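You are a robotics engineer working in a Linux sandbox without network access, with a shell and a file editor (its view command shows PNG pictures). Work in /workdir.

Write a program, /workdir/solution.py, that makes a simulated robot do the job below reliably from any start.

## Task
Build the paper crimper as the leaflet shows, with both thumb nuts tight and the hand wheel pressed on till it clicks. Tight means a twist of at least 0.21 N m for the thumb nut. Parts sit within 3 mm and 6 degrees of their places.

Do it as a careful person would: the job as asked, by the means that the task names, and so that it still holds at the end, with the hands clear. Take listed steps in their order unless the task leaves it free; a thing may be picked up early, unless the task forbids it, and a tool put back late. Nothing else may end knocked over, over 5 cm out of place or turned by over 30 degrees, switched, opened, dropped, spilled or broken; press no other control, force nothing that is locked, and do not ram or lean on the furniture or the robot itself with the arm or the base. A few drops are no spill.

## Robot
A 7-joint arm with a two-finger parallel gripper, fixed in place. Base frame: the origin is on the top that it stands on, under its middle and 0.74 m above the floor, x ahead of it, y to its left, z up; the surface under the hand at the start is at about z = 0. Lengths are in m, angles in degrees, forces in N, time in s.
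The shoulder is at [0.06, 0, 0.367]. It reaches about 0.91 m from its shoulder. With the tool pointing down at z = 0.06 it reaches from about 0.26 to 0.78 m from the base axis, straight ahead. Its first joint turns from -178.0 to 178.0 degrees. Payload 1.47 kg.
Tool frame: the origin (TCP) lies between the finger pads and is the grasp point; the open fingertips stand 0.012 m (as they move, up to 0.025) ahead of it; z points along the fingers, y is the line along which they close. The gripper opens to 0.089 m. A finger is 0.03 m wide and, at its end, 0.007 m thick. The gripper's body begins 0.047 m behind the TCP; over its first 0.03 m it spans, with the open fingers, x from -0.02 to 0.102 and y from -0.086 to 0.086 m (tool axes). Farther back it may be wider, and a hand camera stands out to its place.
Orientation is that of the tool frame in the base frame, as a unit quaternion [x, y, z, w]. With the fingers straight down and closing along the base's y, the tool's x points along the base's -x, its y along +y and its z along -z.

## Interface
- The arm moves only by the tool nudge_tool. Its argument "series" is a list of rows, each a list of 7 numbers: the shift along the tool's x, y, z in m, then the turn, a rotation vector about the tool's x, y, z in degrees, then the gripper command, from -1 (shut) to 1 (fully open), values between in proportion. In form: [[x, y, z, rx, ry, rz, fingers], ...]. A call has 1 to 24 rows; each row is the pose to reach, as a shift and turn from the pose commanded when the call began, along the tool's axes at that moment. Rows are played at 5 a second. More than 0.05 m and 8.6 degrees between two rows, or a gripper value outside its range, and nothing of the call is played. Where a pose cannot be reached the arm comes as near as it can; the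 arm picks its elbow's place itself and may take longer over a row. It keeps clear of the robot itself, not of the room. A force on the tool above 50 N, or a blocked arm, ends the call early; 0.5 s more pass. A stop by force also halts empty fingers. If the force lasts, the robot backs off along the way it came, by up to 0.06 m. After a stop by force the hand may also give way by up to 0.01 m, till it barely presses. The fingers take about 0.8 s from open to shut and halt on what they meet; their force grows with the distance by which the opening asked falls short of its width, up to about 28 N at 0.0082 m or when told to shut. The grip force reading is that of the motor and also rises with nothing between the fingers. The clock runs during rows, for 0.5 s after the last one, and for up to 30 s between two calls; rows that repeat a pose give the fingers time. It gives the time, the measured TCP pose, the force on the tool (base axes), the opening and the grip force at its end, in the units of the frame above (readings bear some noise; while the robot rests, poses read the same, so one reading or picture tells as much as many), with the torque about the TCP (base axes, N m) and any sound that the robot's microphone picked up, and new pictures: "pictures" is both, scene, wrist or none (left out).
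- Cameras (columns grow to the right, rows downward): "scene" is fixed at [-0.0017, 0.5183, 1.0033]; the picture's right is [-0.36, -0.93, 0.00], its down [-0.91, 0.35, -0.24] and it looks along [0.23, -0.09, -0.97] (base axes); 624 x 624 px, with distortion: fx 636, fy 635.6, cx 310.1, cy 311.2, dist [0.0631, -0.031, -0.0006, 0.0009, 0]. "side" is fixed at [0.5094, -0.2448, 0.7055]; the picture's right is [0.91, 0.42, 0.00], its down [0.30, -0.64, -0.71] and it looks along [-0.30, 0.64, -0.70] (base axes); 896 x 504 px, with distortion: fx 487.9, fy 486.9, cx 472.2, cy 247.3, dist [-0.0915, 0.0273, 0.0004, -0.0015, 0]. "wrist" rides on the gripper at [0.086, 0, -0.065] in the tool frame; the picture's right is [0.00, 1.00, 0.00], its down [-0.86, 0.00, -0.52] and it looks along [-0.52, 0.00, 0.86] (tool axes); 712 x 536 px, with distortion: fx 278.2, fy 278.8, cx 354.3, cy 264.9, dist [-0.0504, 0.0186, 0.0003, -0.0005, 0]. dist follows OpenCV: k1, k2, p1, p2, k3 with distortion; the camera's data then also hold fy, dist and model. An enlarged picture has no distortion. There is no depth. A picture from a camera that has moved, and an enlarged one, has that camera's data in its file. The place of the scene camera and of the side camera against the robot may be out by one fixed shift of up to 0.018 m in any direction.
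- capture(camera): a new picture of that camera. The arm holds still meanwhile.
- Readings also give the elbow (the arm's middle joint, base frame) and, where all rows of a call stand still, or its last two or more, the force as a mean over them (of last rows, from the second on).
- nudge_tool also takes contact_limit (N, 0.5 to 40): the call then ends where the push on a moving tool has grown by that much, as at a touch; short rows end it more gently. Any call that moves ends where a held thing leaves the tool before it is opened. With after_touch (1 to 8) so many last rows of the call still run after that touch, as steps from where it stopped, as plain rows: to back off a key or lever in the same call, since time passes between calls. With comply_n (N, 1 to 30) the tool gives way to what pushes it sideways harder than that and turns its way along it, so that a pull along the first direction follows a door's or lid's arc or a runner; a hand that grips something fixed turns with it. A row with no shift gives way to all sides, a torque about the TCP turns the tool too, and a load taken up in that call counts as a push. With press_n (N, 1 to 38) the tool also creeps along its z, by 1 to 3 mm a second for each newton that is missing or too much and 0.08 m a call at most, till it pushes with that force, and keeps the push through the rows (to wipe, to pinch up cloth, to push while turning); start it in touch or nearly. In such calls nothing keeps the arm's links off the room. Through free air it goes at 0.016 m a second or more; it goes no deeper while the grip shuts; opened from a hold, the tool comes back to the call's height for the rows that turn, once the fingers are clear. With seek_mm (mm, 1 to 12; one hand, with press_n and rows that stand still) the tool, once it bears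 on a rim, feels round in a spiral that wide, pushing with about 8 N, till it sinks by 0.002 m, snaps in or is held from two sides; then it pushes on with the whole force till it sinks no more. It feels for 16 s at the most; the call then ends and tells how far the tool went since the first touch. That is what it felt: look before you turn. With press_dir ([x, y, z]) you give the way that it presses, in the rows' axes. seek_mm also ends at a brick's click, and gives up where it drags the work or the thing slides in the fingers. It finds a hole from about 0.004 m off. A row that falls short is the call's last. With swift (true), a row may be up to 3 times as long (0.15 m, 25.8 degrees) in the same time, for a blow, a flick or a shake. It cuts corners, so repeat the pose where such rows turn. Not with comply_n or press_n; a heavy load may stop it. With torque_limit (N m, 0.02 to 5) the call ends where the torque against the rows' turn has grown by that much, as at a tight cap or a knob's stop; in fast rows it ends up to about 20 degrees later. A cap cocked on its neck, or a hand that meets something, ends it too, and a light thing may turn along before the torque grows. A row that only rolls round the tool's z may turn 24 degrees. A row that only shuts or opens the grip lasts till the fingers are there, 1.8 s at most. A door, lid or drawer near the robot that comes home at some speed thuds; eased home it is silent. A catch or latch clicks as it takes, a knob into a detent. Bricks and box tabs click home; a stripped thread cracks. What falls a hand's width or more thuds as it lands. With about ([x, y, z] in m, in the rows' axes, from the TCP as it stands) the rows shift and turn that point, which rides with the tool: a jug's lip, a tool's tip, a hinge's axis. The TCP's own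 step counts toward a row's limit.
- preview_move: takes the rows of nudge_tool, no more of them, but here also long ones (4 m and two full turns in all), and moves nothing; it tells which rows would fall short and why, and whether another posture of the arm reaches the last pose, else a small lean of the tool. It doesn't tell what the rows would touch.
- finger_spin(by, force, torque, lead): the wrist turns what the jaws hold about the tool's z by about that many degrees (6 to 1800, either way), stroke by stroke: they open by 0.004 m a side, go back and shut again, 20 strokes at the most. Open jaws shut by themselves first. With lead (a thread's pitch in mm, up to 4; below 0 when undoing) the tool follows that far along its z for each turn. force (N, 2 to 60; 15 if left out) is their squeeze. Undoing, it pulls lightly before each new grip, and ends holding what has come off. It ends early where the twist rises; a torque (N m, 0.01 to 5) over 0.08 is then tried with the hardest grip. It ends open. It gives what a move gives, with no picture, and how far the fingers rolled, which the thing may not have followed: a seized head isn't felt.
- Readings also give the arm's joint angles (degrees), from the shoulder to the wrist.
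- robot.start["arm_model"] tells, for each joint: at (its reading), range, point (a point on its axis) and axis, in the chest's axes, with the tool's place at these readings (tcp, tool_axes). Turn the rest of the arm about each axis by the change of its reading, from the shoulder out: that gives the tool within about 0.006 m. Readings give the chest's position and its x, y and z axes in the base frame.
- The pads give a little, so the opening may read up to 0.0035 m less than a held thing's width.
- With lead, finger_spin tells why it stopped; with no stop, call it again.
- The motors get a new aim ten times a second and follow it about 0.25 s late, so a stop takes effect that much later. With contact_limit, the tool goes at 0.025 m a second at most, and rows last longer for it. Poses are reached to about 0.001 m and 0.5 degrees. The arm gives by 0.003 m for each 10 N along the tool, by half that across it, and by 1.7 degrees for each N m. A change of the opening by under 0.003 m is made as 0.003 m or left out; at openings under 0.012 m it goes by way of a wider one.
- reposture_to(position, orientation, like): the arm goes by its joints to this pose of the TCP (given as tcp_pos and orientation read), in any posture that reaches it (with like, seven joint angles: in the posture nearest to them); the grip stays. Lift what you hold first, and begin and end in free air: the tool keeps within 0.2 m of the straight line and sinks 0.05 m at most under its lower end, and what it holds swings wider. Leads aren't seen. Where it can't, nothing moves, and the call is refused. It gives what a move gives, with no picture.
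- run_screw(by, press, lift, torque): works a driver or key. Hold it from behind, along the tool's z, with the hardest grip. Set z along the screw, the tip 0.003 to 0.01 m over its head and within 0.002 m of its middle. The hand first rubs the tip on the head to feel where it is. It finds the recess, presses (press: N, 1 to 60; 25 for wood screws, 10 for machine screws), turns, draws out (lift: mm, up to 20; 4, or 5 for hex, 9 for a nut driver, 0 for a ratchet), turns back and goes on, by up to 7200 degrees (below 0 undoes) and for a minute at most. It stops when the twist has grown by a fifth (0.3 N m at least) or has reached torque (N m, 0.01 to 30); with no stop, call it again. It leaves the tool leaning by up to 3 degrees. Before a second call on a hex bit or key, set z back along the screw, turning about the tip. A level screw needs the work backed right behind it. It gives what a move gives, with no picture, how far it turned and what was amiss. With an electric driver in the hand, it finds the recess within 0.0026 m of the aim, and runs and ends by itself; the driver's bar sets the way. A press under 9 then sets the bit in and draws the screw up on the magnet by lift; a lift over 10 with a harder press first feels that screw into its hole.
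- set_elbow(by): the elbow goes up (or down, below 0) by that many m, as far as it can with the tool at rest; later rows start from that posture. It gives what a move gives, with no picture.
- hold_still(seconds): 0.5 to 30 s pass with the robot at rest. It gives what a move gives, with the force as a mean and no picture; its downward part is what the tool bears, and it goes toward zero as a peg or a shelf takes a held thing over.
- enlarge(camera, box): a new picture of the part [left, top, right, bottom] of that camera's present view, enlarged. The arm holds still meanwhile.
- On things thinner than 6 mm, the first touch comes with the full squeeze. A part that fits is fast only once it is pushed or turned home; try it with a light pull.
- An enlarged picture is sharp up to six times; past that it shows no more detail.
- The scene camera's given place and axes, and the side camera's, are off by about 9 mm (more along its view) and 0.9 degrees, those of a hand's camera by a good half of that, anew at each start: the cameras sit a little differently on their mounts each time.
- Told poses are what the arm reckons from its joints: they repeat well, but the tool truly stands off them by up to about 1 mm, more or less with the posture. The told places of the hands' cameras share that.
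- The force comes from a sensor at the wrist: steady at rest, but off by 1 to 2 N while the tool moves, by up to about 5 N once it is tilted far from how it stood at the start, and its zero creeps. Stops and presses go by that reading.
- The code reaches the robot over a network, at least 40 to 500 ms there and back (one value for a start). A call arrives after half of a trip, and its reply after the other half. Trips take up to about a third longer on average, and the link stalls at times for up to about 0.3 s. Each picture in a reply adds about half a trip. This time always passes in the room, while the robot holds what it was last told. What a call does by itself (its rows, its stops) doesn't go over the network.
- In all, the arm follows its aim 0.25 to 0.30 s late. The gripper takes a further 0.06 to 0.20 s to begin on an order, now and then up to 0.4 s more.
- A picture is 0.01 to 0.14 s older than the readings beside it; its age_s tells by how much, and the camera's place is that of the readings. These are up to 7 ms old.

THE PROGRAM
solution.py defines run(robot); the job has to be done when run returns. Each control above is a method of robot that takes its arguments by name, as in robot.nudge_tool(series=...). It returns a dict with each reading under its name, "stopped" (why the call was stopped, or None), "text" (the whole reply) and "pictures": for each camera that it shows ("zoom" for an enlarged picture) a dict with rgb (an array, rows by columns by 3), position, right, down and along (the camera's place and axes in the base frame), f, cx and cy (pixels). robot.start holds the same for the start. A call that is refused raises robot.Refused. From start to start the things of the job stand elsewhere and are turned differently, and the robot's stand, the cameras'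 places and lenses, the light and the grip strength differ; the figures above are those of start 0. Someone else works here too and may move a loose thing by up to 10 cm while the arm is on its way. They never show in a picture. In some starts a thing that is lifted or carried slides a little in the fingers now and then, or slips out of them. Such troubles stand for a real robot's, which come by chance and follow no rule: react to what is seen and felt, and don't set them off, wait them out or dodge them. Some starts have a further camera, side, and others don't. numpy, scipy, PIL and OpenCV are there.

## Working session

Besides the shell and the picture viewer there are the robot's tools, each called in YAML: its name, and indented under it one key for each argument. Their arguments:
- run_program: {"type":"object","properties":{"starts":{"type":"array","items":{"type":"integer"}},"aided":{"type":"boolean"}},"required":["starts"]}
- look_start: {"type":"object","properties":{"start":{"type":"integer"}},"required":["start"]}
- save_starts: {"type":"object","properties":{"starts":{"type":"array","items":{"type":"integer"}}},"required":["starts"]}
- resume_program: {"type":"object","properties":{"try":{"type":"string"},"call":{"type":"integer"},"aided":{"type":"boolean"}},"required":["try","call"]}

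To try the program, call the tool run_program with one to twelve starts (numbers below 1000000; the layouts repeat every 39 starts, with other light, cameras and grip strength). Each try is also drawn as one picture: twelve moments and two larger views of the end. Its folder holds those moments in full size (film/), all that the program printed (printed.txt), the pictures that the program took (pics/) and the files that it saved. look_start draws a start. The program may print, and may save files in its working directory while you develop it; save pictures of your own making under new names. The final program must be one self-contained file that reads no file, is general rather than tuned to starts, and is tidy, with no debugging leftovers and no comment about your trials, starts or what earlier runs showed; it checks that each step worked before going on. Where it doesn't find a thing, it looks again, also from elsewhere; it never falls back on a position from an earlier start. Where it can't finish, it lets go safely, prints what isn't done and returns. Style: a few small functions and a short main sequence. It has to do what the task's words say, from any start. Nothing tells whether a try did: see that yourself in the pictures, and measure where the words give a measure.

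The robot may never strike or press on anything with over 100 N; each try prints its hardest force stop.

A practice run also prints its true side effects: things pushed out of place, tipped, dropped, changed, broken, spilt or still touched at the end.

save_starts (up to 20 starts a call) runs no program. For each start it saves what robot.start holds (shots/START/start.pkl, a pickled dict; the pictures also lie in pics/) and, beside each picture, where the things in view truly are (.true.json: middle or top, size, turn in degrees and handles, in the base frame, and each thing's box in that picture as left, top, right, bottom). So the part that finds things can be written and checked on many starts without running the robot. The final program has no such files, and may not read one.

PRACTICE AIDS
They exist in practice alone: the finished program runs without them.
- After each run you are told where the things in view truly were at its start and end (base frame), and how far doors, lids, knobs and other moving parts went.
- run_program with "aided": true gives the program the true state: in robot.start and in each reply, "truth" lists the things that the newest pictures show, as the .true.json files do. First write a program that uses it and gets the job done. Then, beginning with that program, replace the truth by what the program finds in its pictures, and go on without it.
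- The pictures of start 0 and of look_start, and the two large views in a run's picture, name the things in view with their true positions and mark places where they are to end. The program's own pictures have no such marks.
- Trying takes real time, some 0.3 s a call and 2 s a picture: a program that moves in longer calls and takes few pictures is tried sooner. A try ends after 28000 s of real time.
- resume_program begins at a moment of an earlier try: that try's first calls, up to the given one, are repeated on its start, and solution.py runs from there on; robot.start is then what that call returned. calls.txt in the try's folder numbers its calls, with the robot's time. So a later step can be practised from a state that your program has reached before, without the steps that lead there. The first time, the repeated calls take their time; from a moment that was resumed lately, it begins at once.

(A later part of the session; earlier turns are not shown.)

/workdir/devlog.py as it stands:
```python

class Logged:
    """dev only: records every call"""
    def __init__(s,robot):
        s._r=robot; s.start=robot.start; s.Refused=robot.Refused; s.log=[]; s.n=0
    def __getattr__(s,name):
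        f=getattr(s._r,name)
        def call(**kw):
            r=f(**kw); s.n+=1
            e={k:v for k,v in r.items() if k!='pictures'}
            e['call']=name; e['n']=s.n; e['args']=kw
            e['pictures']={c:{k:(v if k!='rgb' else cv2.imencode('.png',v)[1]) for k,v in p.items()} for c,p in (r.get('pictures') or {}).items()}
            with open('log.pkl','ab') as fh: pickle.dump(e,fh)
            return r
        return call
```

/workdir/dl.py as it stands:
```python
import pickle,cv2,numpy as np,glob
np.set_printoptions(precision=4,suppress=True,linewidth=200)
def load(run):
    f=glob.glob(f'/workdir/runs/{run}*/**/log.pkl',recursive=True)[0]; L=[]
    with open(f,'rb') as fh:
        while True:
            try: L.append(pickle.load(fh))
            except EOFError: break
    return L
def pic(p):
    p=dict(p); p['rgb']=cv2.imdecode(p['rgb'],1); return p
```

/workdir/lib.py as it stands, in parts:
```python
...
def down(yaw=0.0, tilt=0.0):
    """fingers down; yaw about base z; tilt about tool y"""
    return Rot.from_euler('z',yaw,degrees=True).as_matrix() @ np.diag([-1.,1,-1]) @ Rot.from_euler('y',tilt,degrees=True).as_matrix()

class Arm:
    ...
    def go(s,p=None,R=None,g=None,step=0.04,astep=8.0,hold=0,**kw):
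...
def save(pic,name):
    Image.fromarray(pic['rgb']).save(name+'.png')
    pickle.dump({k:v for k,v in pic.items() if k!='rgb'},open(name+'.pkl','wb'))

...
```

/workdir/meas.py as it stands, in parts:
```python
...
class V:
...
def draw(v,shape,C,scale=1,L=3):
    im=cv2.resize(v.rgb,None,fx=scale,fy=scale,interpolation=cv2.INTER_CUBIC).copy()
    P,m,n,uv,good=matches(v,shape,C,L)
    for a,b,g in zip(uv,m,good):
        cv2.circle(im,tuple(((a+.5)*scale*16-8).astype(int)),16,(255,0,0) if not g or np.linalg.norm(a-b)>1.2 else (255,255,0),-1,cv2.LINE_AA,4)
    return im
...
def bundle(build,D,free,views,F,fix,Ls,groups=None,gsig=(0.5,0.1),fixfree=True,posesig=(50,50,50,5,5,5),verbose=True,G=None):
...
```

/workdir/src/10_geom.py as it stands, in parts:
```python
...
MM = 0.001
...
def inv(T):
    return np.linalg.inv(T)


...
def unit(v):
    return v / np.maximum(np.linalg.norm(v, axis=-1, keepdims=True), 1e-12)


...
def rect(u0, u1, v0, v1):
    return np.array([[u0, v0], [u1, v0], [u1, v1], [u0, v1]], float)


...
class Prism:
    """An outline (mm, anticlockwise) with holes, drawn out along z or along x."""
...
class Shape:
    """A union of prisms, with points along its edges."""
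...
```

View /workdir/pics/a.png

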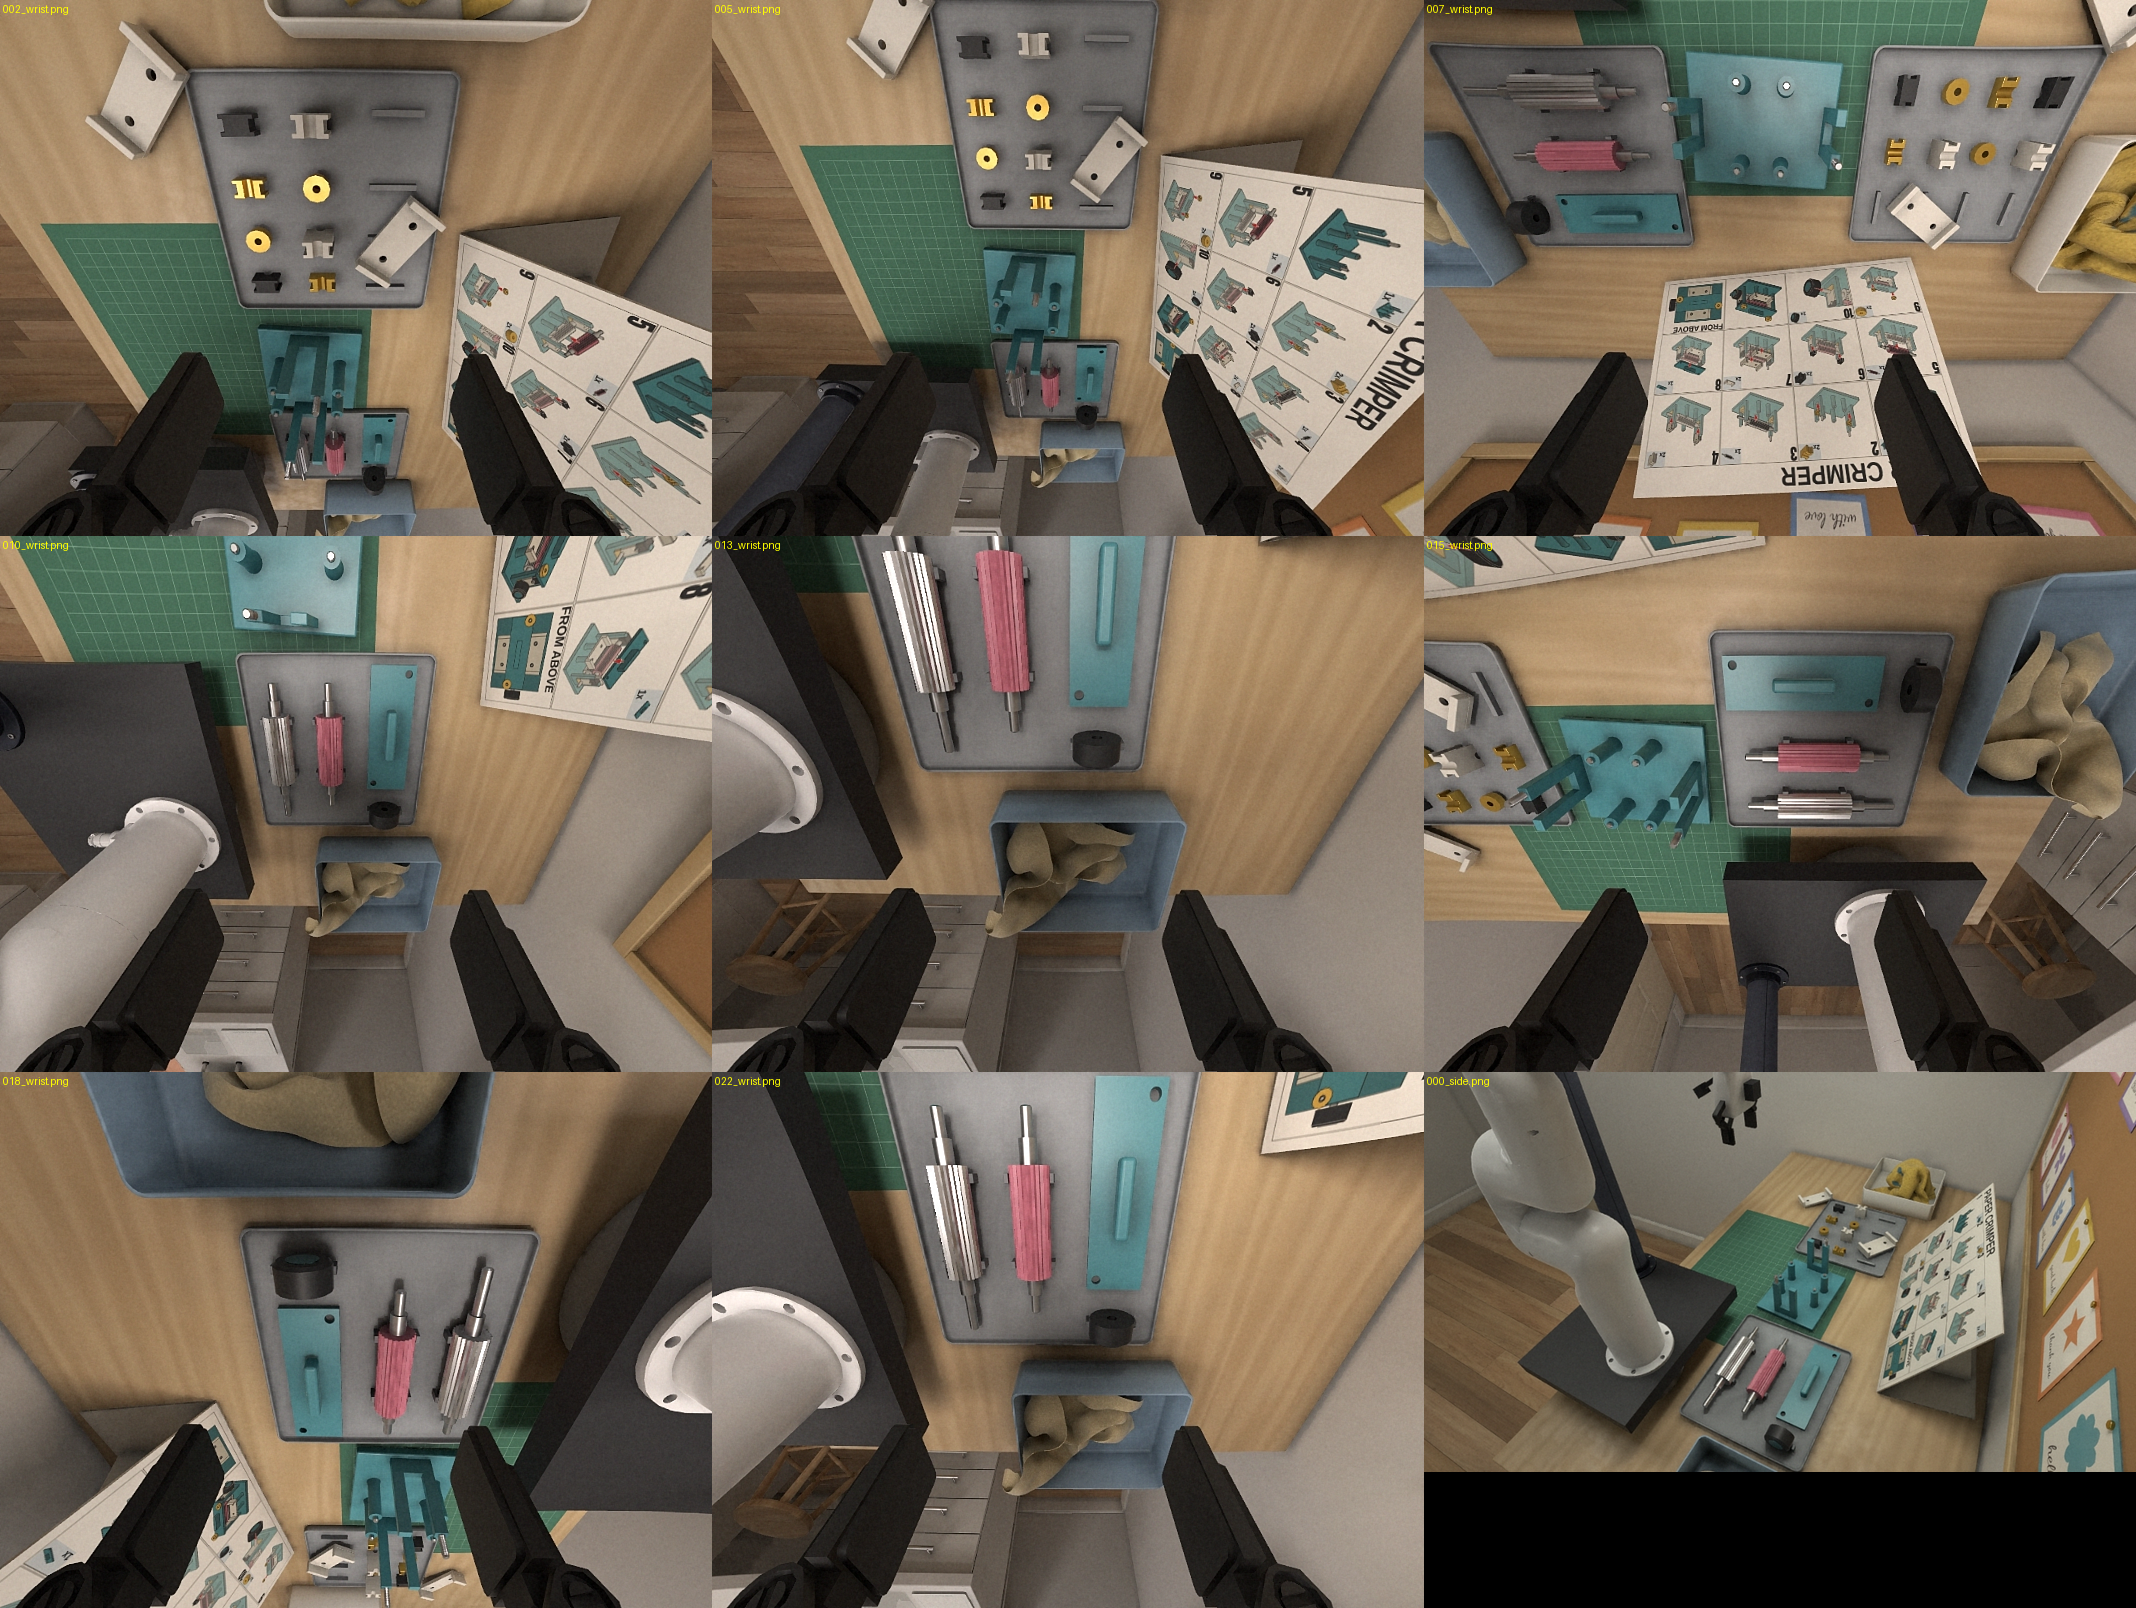

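View /workdir/pics/b.png

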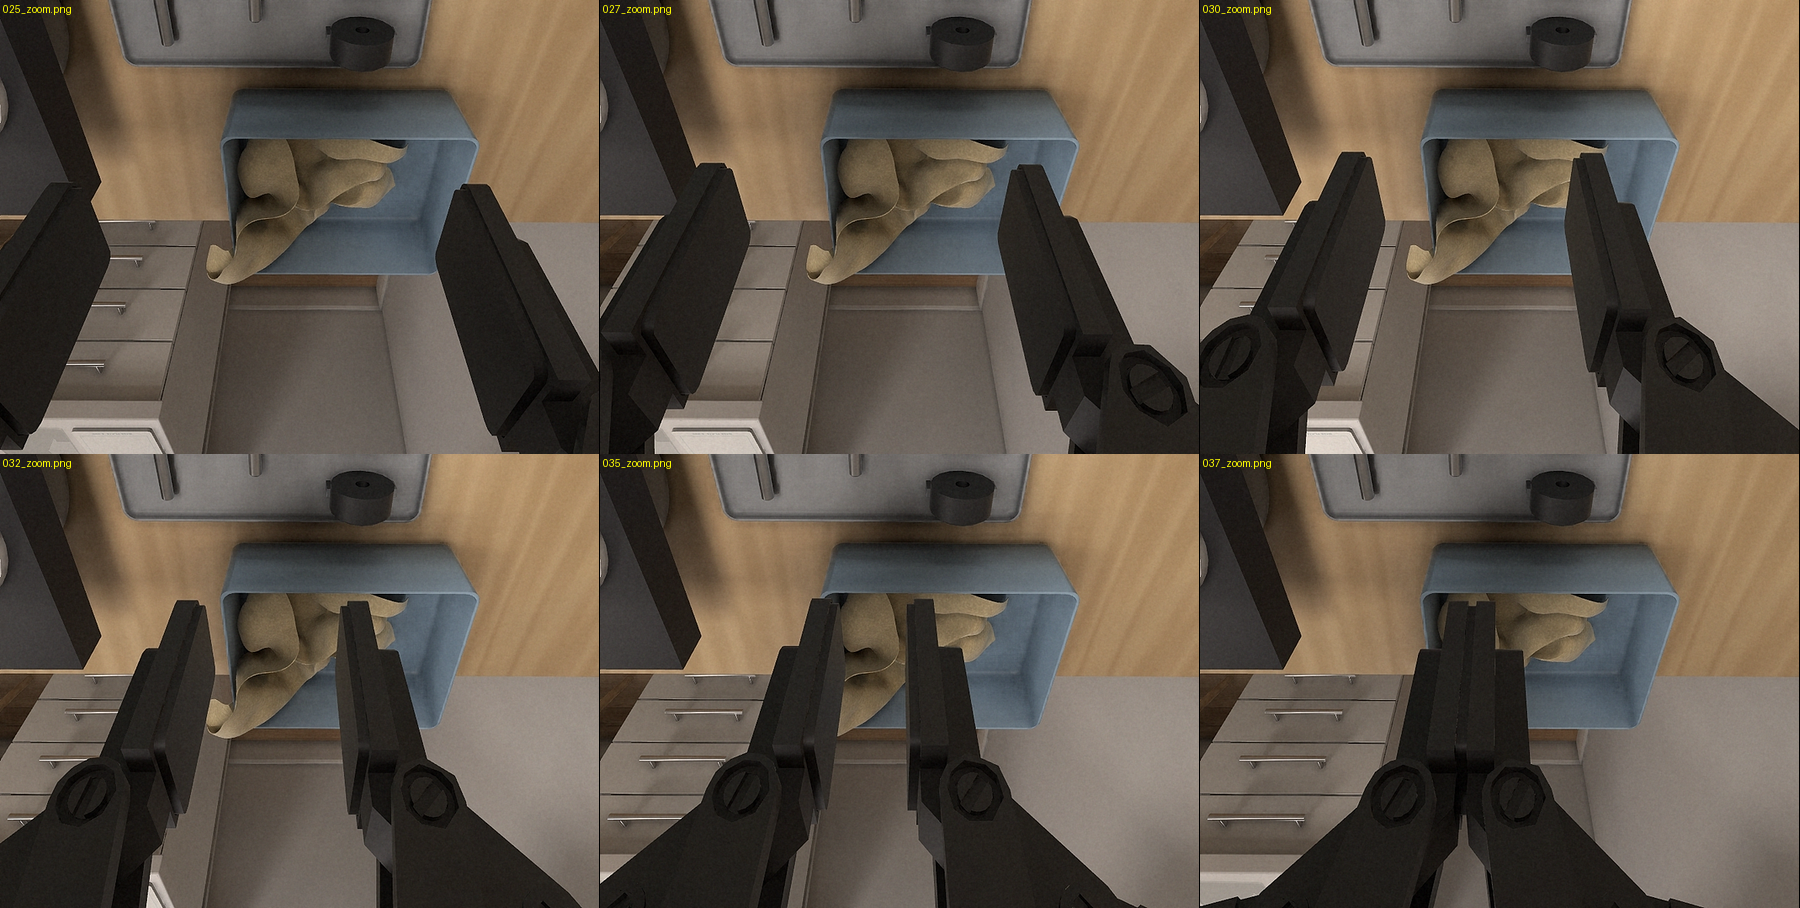

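```bash
cd /workdir; cat > m5.py <<'E'
exec(open('/workdir/meas.py').read())
import json
_,F,fix,_=pickle.load(open('frame1.pkl','rb'))
def ray(n,u,v):
    p=json.load(open(f'runs/008_start0/pics/{n}_wrist.json'))
    T=np.eye(4); T[:3,:3]=np.c_[p['right'],p['down'],p['along']]; T[:3,3]=p['position']; T=T@fix
    q=cv2.undistortPoints(np.array([[[u,v]]],float),np.array([[p['f'],0,p['cx']],[0,p['fy'],p['cy']],[0,0,1]]),np.array(p['dist']))[0,0]
    return T[:3,3],unit(T[:3,:3]@np.r_[q,1])
def tri(*obs):
    A=0;b=0
    for o in obs:
        c,d=ray(*o); M=np.eye(3)-np.outer(d,d); A=A+M; b=b+M@c
    return np.linalg.solve(A,b)
print('blue rim far x',tri(('013',1186-712,822-536),('018',130,1194-1072),('010',440,863-536)))
print('blue rim near x',tri(('013',992-712,822-536),('018',470,1194-1072),('010',315,863-536)))
print('platform corner top',tri(('010',186,662-536),('015',1725-1424,880-536)),tri(('010',238,899-536),('015',1986-1424,880-536),('013',886-712,879-536)))
print('platform corner low',tri(('010',200,662-536),('015',1727-1424,862-536)))
print('white rim',tri(('002',585,15),('007',2080-1424,292)))
print('leaflet',tri(('002',461,233),('007',1912-1424,258),('005',1163-712,155)))
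L=load('008'); 
for i,e in enumerate(L):
    if 'zoom' in e['pictures']:
        v=V(e['pictures']['zoom']); m=L[i-1]; op=m['opening']
        T=np.eye(4); T[:3,:3]=Rotation.from_quat(m['orientation']).as_matrix(); T[:3,3]=m['tcp_pos']
        # told camera -> nominal mount
        M=np.eye(4); M[:3,:3]=np.c_[[0,1,0],unit(np.array([-.856,0,-.517])),unit(np.array([-.517,0,.856]))]; M[:3,3]=[.0864,0,-.0656]
        v.told=M
        def fing(d):
            pr=[]
            for s in (1,-1):
                def box(x,y0,y1,z0,z1,b): return Prism(rect(-x,x,*sorted((s*y0,s*y1))),z0,z1,bevel=b)
                pr+=[box(d['pw'],d['o'],d['o']+d['pt'],d['tip']-d['pl'],d['tip']-d['pe'],0.5),box(d['w'],d['o']+d['pt'],d['o']+d['t1'],d['tip']-38,d['tip'],1),box(d['w2'],d['o']+d['t1'],d['o']+d['t2'],d['tip']-38,d['tip']-d['step'],1)]
            return Shape(pr,step=1)
        tip=dict(zip([89,71,53,35,18,0],[12,18.5,22,24,24.7,24.3]))[int(round(op*1000/1))] if 0 else np.interp(op,[0,.018,.035,.053,.071,.089],[24.3,24.7,24,22,18.5,12])
        D=dict(o=op*500,pw=15,pt=2,pl=38,pe=1,tip=tip,w=16,t1=6.5,w2=16,t2=11,step=14)
        print(op)
        D,P,_,G=bundle(fing,D,['tip','o'],[v],np.eye(4),fix,[12,10,8],fixfree=False,verbose=False,posesig=(1,1,1e-3,.01,.01,.01),gsig=(1e-3,1e-3))
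        D,P,_,G=bundle(fing,D,['tip','o','t1','t2','step','w','w2'],[v],P,fix,[6,5,4,3],fixfree=False,verbose=False,posesig=(1e-3,1,1e-3,.01,.01,.01),gsig=(1e-3,1e-3))
        print(P[:3,3]/MM)
        ims=globals().setdefault('ims',[]); ims.append(cv2.resize(np.clip(draw(v,fing(D),inv(M@fix)@P).astype(int)*2,0,255).astype(np.uint8),(600,454),interpolation=cv2.INTER_AREA))
from PIL import Image
Image.fromarray(np.vstack([np.hstack(ims[i:i+3]) for i in (0,3)])).save('pics/a.png')
E
python3 m5.py | grep -v "'step': 14.0}"
```

```text
blue rim far x [ 0.4493 -0.0767  0.073 ]
blue rim near x [ 0.2465 -0.0774  0.0719]
platform corner top [0.136  0.2157 0.1003] [ 0.1013 -0.1655  0.0704]
platform corner low [0.1374 0.2156 0.0708]
white rim [0.4224 0.7497 0.1223]
leaflet [0.4344 0.5759 0.0089]
0.0887
{'o': 44.52, 'pw': 15.0, 'pt': 2.0, 'pl': 38.0, 'pe': 1.0, 'tip': 12.19, 'w': 15.97, 't1': 7.54, 'w2': 15.69, 't2': 11.01, 'step': 13.33}
[-0.0384 -0.052   0.    ]
0.0707
{'o': 35.77, 'pw': 15.0, 'pt': 2.0, 'pl': 38.0, 'pe': 1.0, 'tip': 17.43, 'w': 16.06, 't1': 6.79, 'w2': 16.56, 't2': 9.98, 'step': 13.38}
[-0.696  -0.0971  0.    ]
0.0527
{'o': 26.68, 'pw': 15.0, 'pt': 2.0, 'pl': 38.0, 'pe': 1.0, 'tip': 21.22, 'w': 16.07, 't1': 7.34, 'w2': 15.85, 't2': 11.21, 'step': 14.02}
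[-0.7497 -0.1024 -0.    ]
0.036
{'o': 18.08, 'pw': 15.0, 'pt': 2.0, 'pl': 38.0, 'pe': 1.0, 'tip': 23.02, 'w': 15.79, 't1': 7.26, 'w2': 16.02, 't2': 10.73, 'step': 14.44}
[-0.5787 -0.0887 -0.    ]
0.018
{'o': 8.93, 'pw': 15.0, 'pt': 2.0, 'pl': 38.0, 'pe': 1.0, 'tip': 23.07, 'w': 15.3, 't1': 7.23, 'w2': 17.1, 't2': 10.93, 'step': 14.42}
[ 0.1536 -0.0867 -0.    ]
0.0
{'o': -1.07, 'pw': 15.0, 'pt': 2.0, 'pl': 38.0, 'pe': 1.0, 'tip': 23.7, 'w': 15.84, 't1': 7.37, 'w2': 15.48, 't2': 11.01, 'step': 14.2}
[0.1179 0.0058 0.    ]
```

View /workdir/pics/a.png

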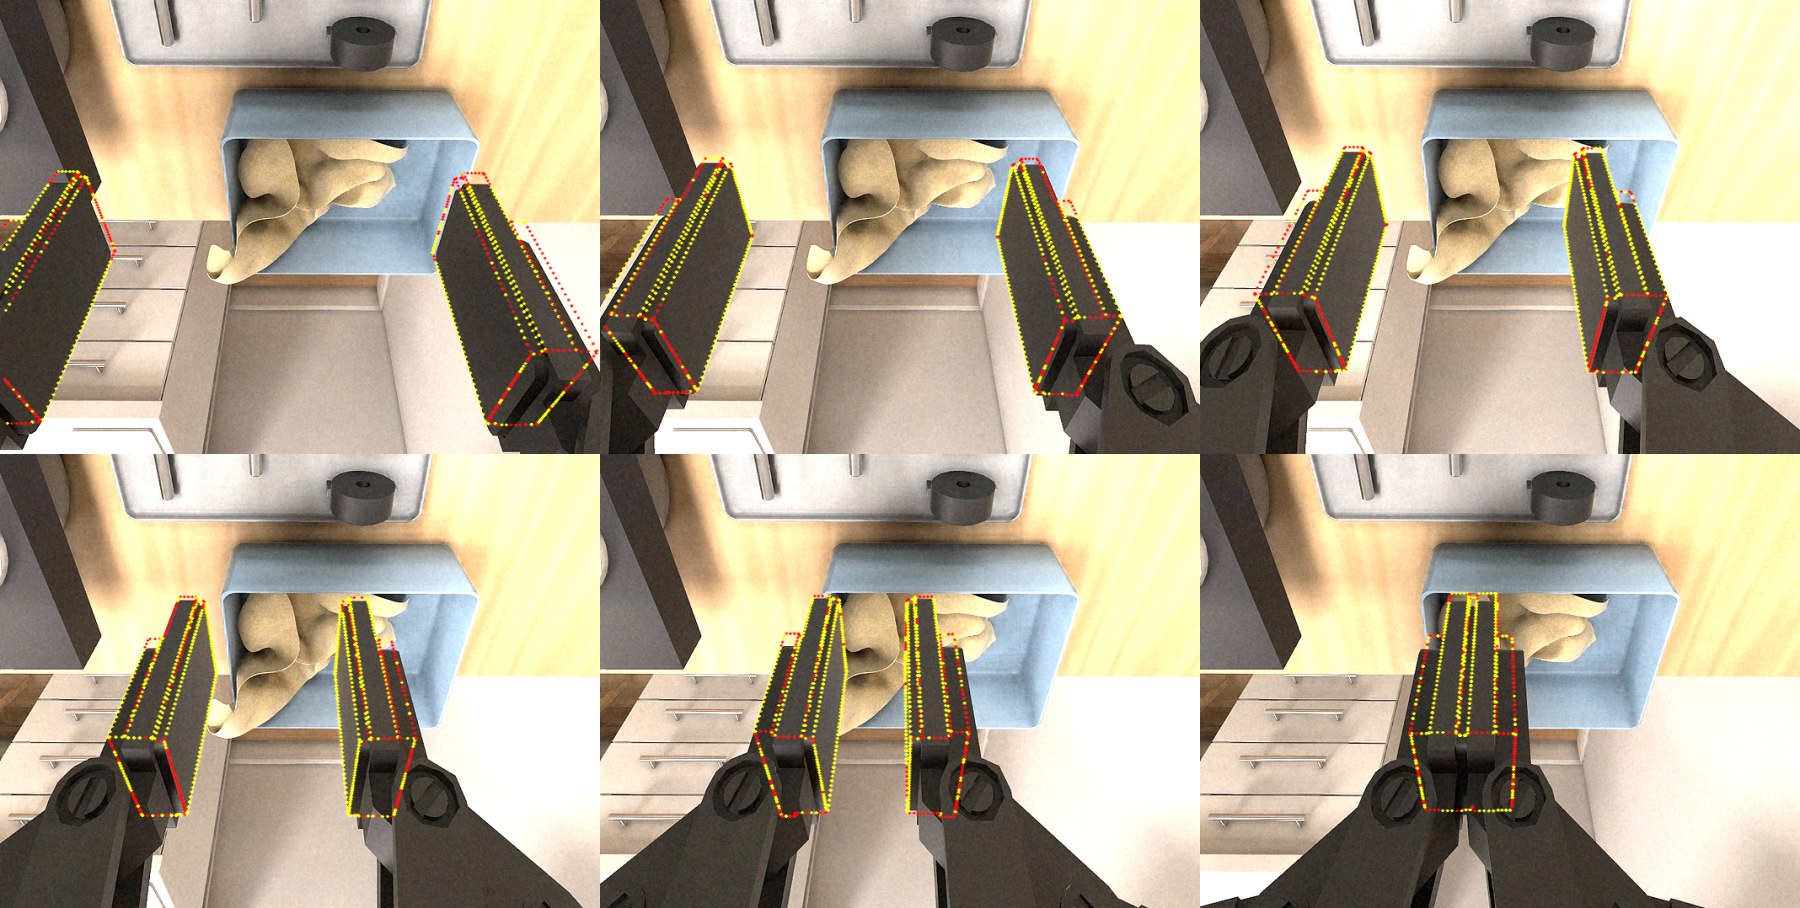

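```bash
cd /workdir; cat > ortho.py <<'E'
exec(open('/workdir/src/10_geom.py').read())
import pickle,json,sys
from PIL import Image
def project(pic,P):
    P=np.atleast_2d(np.asarray(P,float))-pic['position']
    z=P@pic['along']; x=P@pic['right']/z; y=P@pic['down']/z
    k1,k2,p1,p2,k3=pic['dist']; r2=x*x+y*y; k=1+k1*r2+k2*r2*r2+k3*r2**3
    x,y=x*k+2*p1*x*y+p2*(r2+2*x*x), y*k+p1*(r2+2*y*y)+2*p2*x*y
    return np.c_[pic['f']*x+pic['cx'],pic['fy']*y+pic['cy']]
if __name__=='__main__':
  ims=[]
  for s,c in [(0,'wrist'),(0,'scene'),(3,'side'),(7,'side'),(9,'side'),(15,'side'),(19,'side'),(30,'side'),(10,'scene'),(38,'scene'),(14,'wrist'),(33,'side')]:
    p=pickle.load(open(f'shots/{s}/start.pkl','rb'))['pictures'][c]
    T=[t for f in ('scene','wrist','side') for t in json.load(open(f'shots/{s}/pics/000_{f}.true.json'))['things'] if t['name']=='white spacer']
    y0=max(t['centre'][1] for t in T)-0.69
    im=cv2.resize(p['rgb'],None,fx=2,fy=2)
    for z,col in ((0,(255,0,0)),(0.07,(0,255,255))):
        q=project(p,[[.2,.77+y0,z],[.43,.77+y0,z],[.43,.97+y0,z],[.2,.97+y0,z]])*2
        cv2.polylines(im,[q.astype(np.int32)],True,col,1)
    cx,cy=(project(p,[.32,.8+y0,0.03])[0]*2).astype(int)
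    ims.append(cv2.getRectSubPix(im,(500,420),(float(cx),float(cy))))
  Image.fromarray(np.vstack([np.hstack(ims[i:i+4]) for i in (0,4,8)])).save('pics/a.png')
E
python3 ortho.py
```

```text
(no output)
```

View /workdir/pics/a.png

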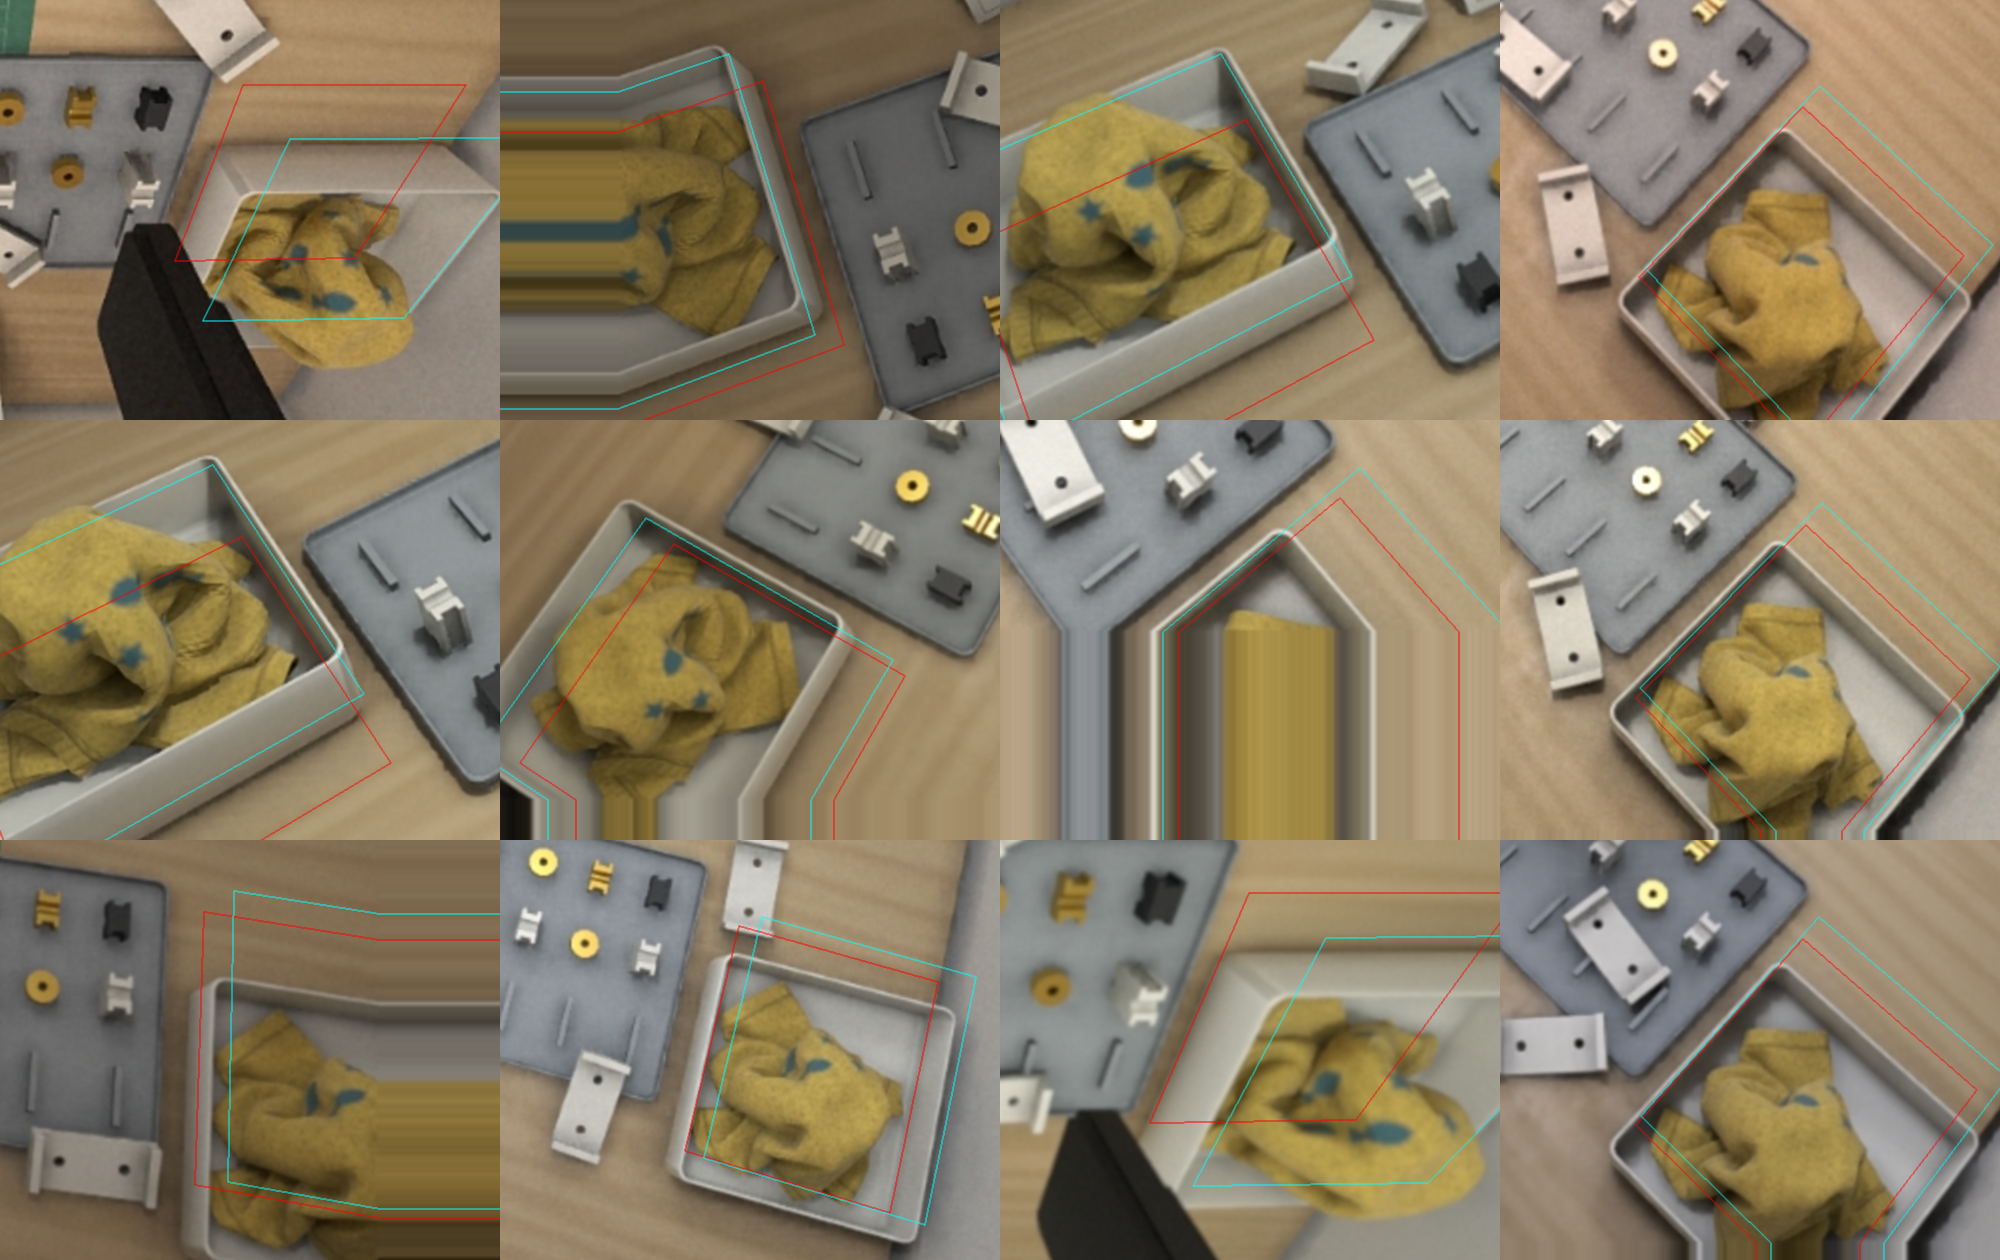

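```bash
cd /workdir; cat lib.py devlog.py > solution.py; cat >> solution.py <<'E'

def run(robot):
    np.set_printoptions(precision=2,suppress=True,linewidth=200)
    robot=Logged(robot)
    a=Arm(robot)
    a.go([0.242,0.42,0.2],down(-4),g=-0.5)
    p0=np.array([0.242,0.42,0.2])
    def rep(tag):
        print(tag,a.last['clock'],(a.p-p0)*1000,Rot.from_matrix(down(-4).T@a.R).as_rotvec(degrees=True),a.last['contact_force'],a.last['ft_torque'],a.last['stopped'])
    def rows(rs,**kw):
        a.last=robot.nudge_tool(series=[[*map(float,r),0,0,0,a.g] if len(r)==3 else [*map(float,r),a.g] for r in rs],**kw)
    rep('arr')
    for i in range(3): a.last=robot.hold_still(seconds=0.5); rep('hold')
    for i in range(2): rows([[0,0,0]]); rep('zero')
    for d in ([.0003,0,0],[.0003,0,0],[-.0003,0,0],[-.0003,0,0],[0,.0003,0],[0,.0003,0],[0,-.0003,0],[0,-.0003,0],[0,0,0,0,0,.3],[0,0,0,0,0,-.3],[0,0,0,.3,0,0],[0,0,0,-.3,0,0]):
        rows([d]); rep(str(d))
    for i in range(3): a.go(p0,down(-4)); rep('go')
    for i in range(5): rows([[0,0,.004]]); rep('down')
    rows([[0,0,.02]],contact_limit=3); rep('down guarded')
    rows([[0,0,-.04]]); rep('up')
    a.last=robot.hold_still(seconds=0.5); rep('hold')
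    p0=np.array([0.05,0.42,0.04])
    a.go([0.05,0.42,0.2],down(-4)); a.go(p0,down(-4)); rep('low')
    for lim,step in ((2,.025),(2,.002),(5,.002),(5,.001),(1,.001)):
        a.go(p0-[0,0,0.005 if step<.01 else 0],down(-4)); n=min(24,int(.025/step))
        rows([[0,0,step*(i+1)] for i in range(n)],contact_limit=lim); rep(f'touch {lim} {step}'); print(a.last['text'].split('\n')[:2])
        a.last=robot.hold_still(seconds=0.5); rep('hold')
        rows([[0,0,0]]); rep('zero')
        rows([[0,0,-.005]]); rep('up5')
    a.go([0.05,0.42,0.2],down(-4))
E
```

```text
(no output)
```

run_program:
  starts: [0]
  aided: true

```text
start 0: the program ran to its end; ended at 67 s after 57 calls; force stops 0; side effects: none; picture: runs/009_start0/film.png
truly, at the start (base frame, m): crimper frame middle [0.242, 0.335, 0.065], turned -94.0 degrees; brass saddle middle [0.2, 0.63, 0.012], turned -90.0 degrees; brass saddle middle [0.27, 0.51, 0.012], turned -90.0 degrees; white spacer middle [0.27, 0.69, 0.022], turned -90.0 degrees; white spacer middle [0.27, 0.57, 0.022], turned -90.0 degrees; black keeper middle [0.2, 0.51, 0.013], turned -90.0 degrees; black keeper middle [0.2, 0.69, 0.013], turned -90.0 degrees; drive roller middle [0.201, 0.084, 0.022], turned 180.0 degrees; top roller middle [0.274, 0.095, 0.022], turned 180.0 degrees; feed table middle [0.359, 0.568, 0.022], turned 54.0 degrees; feed table middle [0.112, 0.712, 0.017], turned 45.0 degrees; crimper bridge middle [0.36, 0.117, 0.018], turned -90.0 degrees; thumb nut middle [0.27, 0.63, 0.012], turned 180.0 degrees; thumb nut middle [0.2, 0.57, 0.012], turned 180.0 degrees; hand wheel middle [0.358, -0.014, 0.029], turned 180.0 degrees; bearing tray middle [0.28, 0.6, 0.006], turned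 -90.0 degrees
truly, at the end (base frame, m): crimper frame middle [0.242, 0.335, 0.065], turned -94.0 degrees; brass saddle middle [0.2, 0.63, 0.012], turned -90.0 degrees; brass saddle middle [0.27, 0.51, 0.012], turned -90.0 degrees; white spacer middle [0.27, 0.69, 0.022], turned -90.0 degrees; white spacer middle [0.27, 0.57, 0.022], turned -90.0 degrees; black keeper middle [0.2, 0.51, 0.013], turned -90.0 degrees; black keeper middle [0.2, 0.69, 0.013], turned -90.0 degrees; drive roller middle [0.201, 0.084, 0.022], turned 180.0 degrees; top roller middle [0.274, 0.095, 0.022], turned 180.0 degrees; feed table middle [0.359, 0.568, 0.022], turned 54.0 degrees; feed table middle [0.112, 0.712, 0.017], turned 45.0 degrees; crimper bridge middle [0.36, 0.117, 0.018], turned -90.0 degrees; thumb nut middle [0.27, 0.63, 0.012], turned 180.0 degrees; thumb nut middle [0.2, 0.57, 0.012], turned 180.0 degrees; hand wheel middle [0.358, -0.014, 0.029], turned 180.0 degrees; bearing tray middle [0.28, 0.6, 0.006], turned -90.0 degrees
5] [-0.34  0.01  0.13] [-0.1, 0.1, 0.5] [0.01, -0.01, 0.0] None
zero 37.9 [ -0.1   0.2 -14.5] [-0.34  0.01  0.13] [-0.1, 0.1, 0.6] [0.0, -0.02, -0.01] None
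up5 38.8 [ -0.3   0.  -10.3] [-0.34  0.01  0.13] [-0.1, -0.2, 0.0] [0.01, -0.03, 0.0] None
touch 2 0.002 41.9 [  0.2   0.7 -14.5] [0.23 0.11 0.13] [0.0, -0.2, 0.4] [0.02, -0.03, 0.0] stopped in row 7: the force on the tool changed by as much as was asked; the commanded pose now lies on the row's line, as far along as the tool got
['clock: 41.9', 'tcp_pos: [0.0502, 0.4207, 0.0255]']
hold 43.1 [  0.2   0.7 -14.6] [0.23 0.11 0.13] [0.0, 0.0, 0.4] [0.02, -0.02, 0.0] None
zero 44.0 [  0.2   0.7 -14.6] [0.23 0.11 0.13] [0.1, 0.0, 0.4] [0.02, -0.02, 0.0] None
up5 44.9 [  0.    0.2 -10.5] [0.23 0.11 0.13] [-0.2, 0.0, 0.1] [0.0, -0.02, 0.0] None
touch 5 0.002 48.1 [  0.    0.8 -14.5] [-0.23  0.01 -0.45] [-0.2, -0.1, 0.6] [0.02, -0.01, 0.0] stopped in row 8: the force on the tool changed by as much as was asked; the commanded pose now lies on the row's line, as far along as the tool got
['clock: 48.1', 'tcp_pos: [0.05, 0.4208, 0.0255]']
hold 49.3 [  0.    0.8 -14.5] [-0.23  0.01 -0.45] [-0.3, 0.0, 0.6] [0.03, -0.02, 0.0] None
zero 50.2 [  0.    0.8 -14.5] [-0.23  0.01 -0.45] [-0.2, 0.0, 0.4] [0.02, -0.01, 0.0] None
up5 51.2 [-0.1  0.7 -9.5] [-0.23  0.01 -0.45] [-0.3, -0.1, 0.1] [0.0, -0.05, -0.01] None
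touch 5 0.001 55.5 [  0.5  -0.2 -14.7] [-0.23  0.01  0.13] [-0.2, -0.3, 0.3] [0.0, -0.02, 0.0] stopped in row 14: the force on the tool changed by as much as was asked; the commanded pose now lies on the row's line, as far along as the tool got
['clock: 55.5', 'tcp_pos: [0.0505, 0.4198, 0.0253]']
hold 56.7 [  0.5  -0.2 -14.7] [-0.23  0.01  0.13] [-0.3, 0.0, 0.2] [0.01, -0.02, 0.0] None
zero 57.6 [  0.5  -0.2 -14.7] [-0.23  0.01  0.13] [-0.2, 0.1, 0.2] [0.0, -0.02, -0.01] None
up5 58.6 [ 0.7 -0.3 -9.1] [-0.34  0.01  0.13] [-0.1, -0.1, 0.0] [0.01, -0.02, 0.0] None
touch 1 0.001 62.5 [ -0.5  -0.1 -14.6] [0.35 0.1  0.13] [-0.1, -0.2, 0.6] [-0.01, -0.03, 0.0] stopped in row 11: the force on the tool changed by as much as was asked; the commanded pose now lies on the row's line, as far along as the tool got
['clock: 62.5', 'tcp_pos: [0.0495, 0.4199, 0.0254]']
hold 63.7 [ -0.5  -0.1 -14.6] [0.35 0.1  0.13] [-0.2, -0.2, 0.4] [0.0, -0.04, -0.01] None
zero 64.6 [ -0.5  -0.1 -14.6] [0.35 0.1  0.13] [-0.1, -0.2, 0.4] [0.0, -0.04, 0.0] None
up5 65.5 [ -0.3  -0.6 -10.3] [0.35 0.1  0.13] [-0.3, 0.0, 0.1] [-0.01, -0.05, 0.0] None
```

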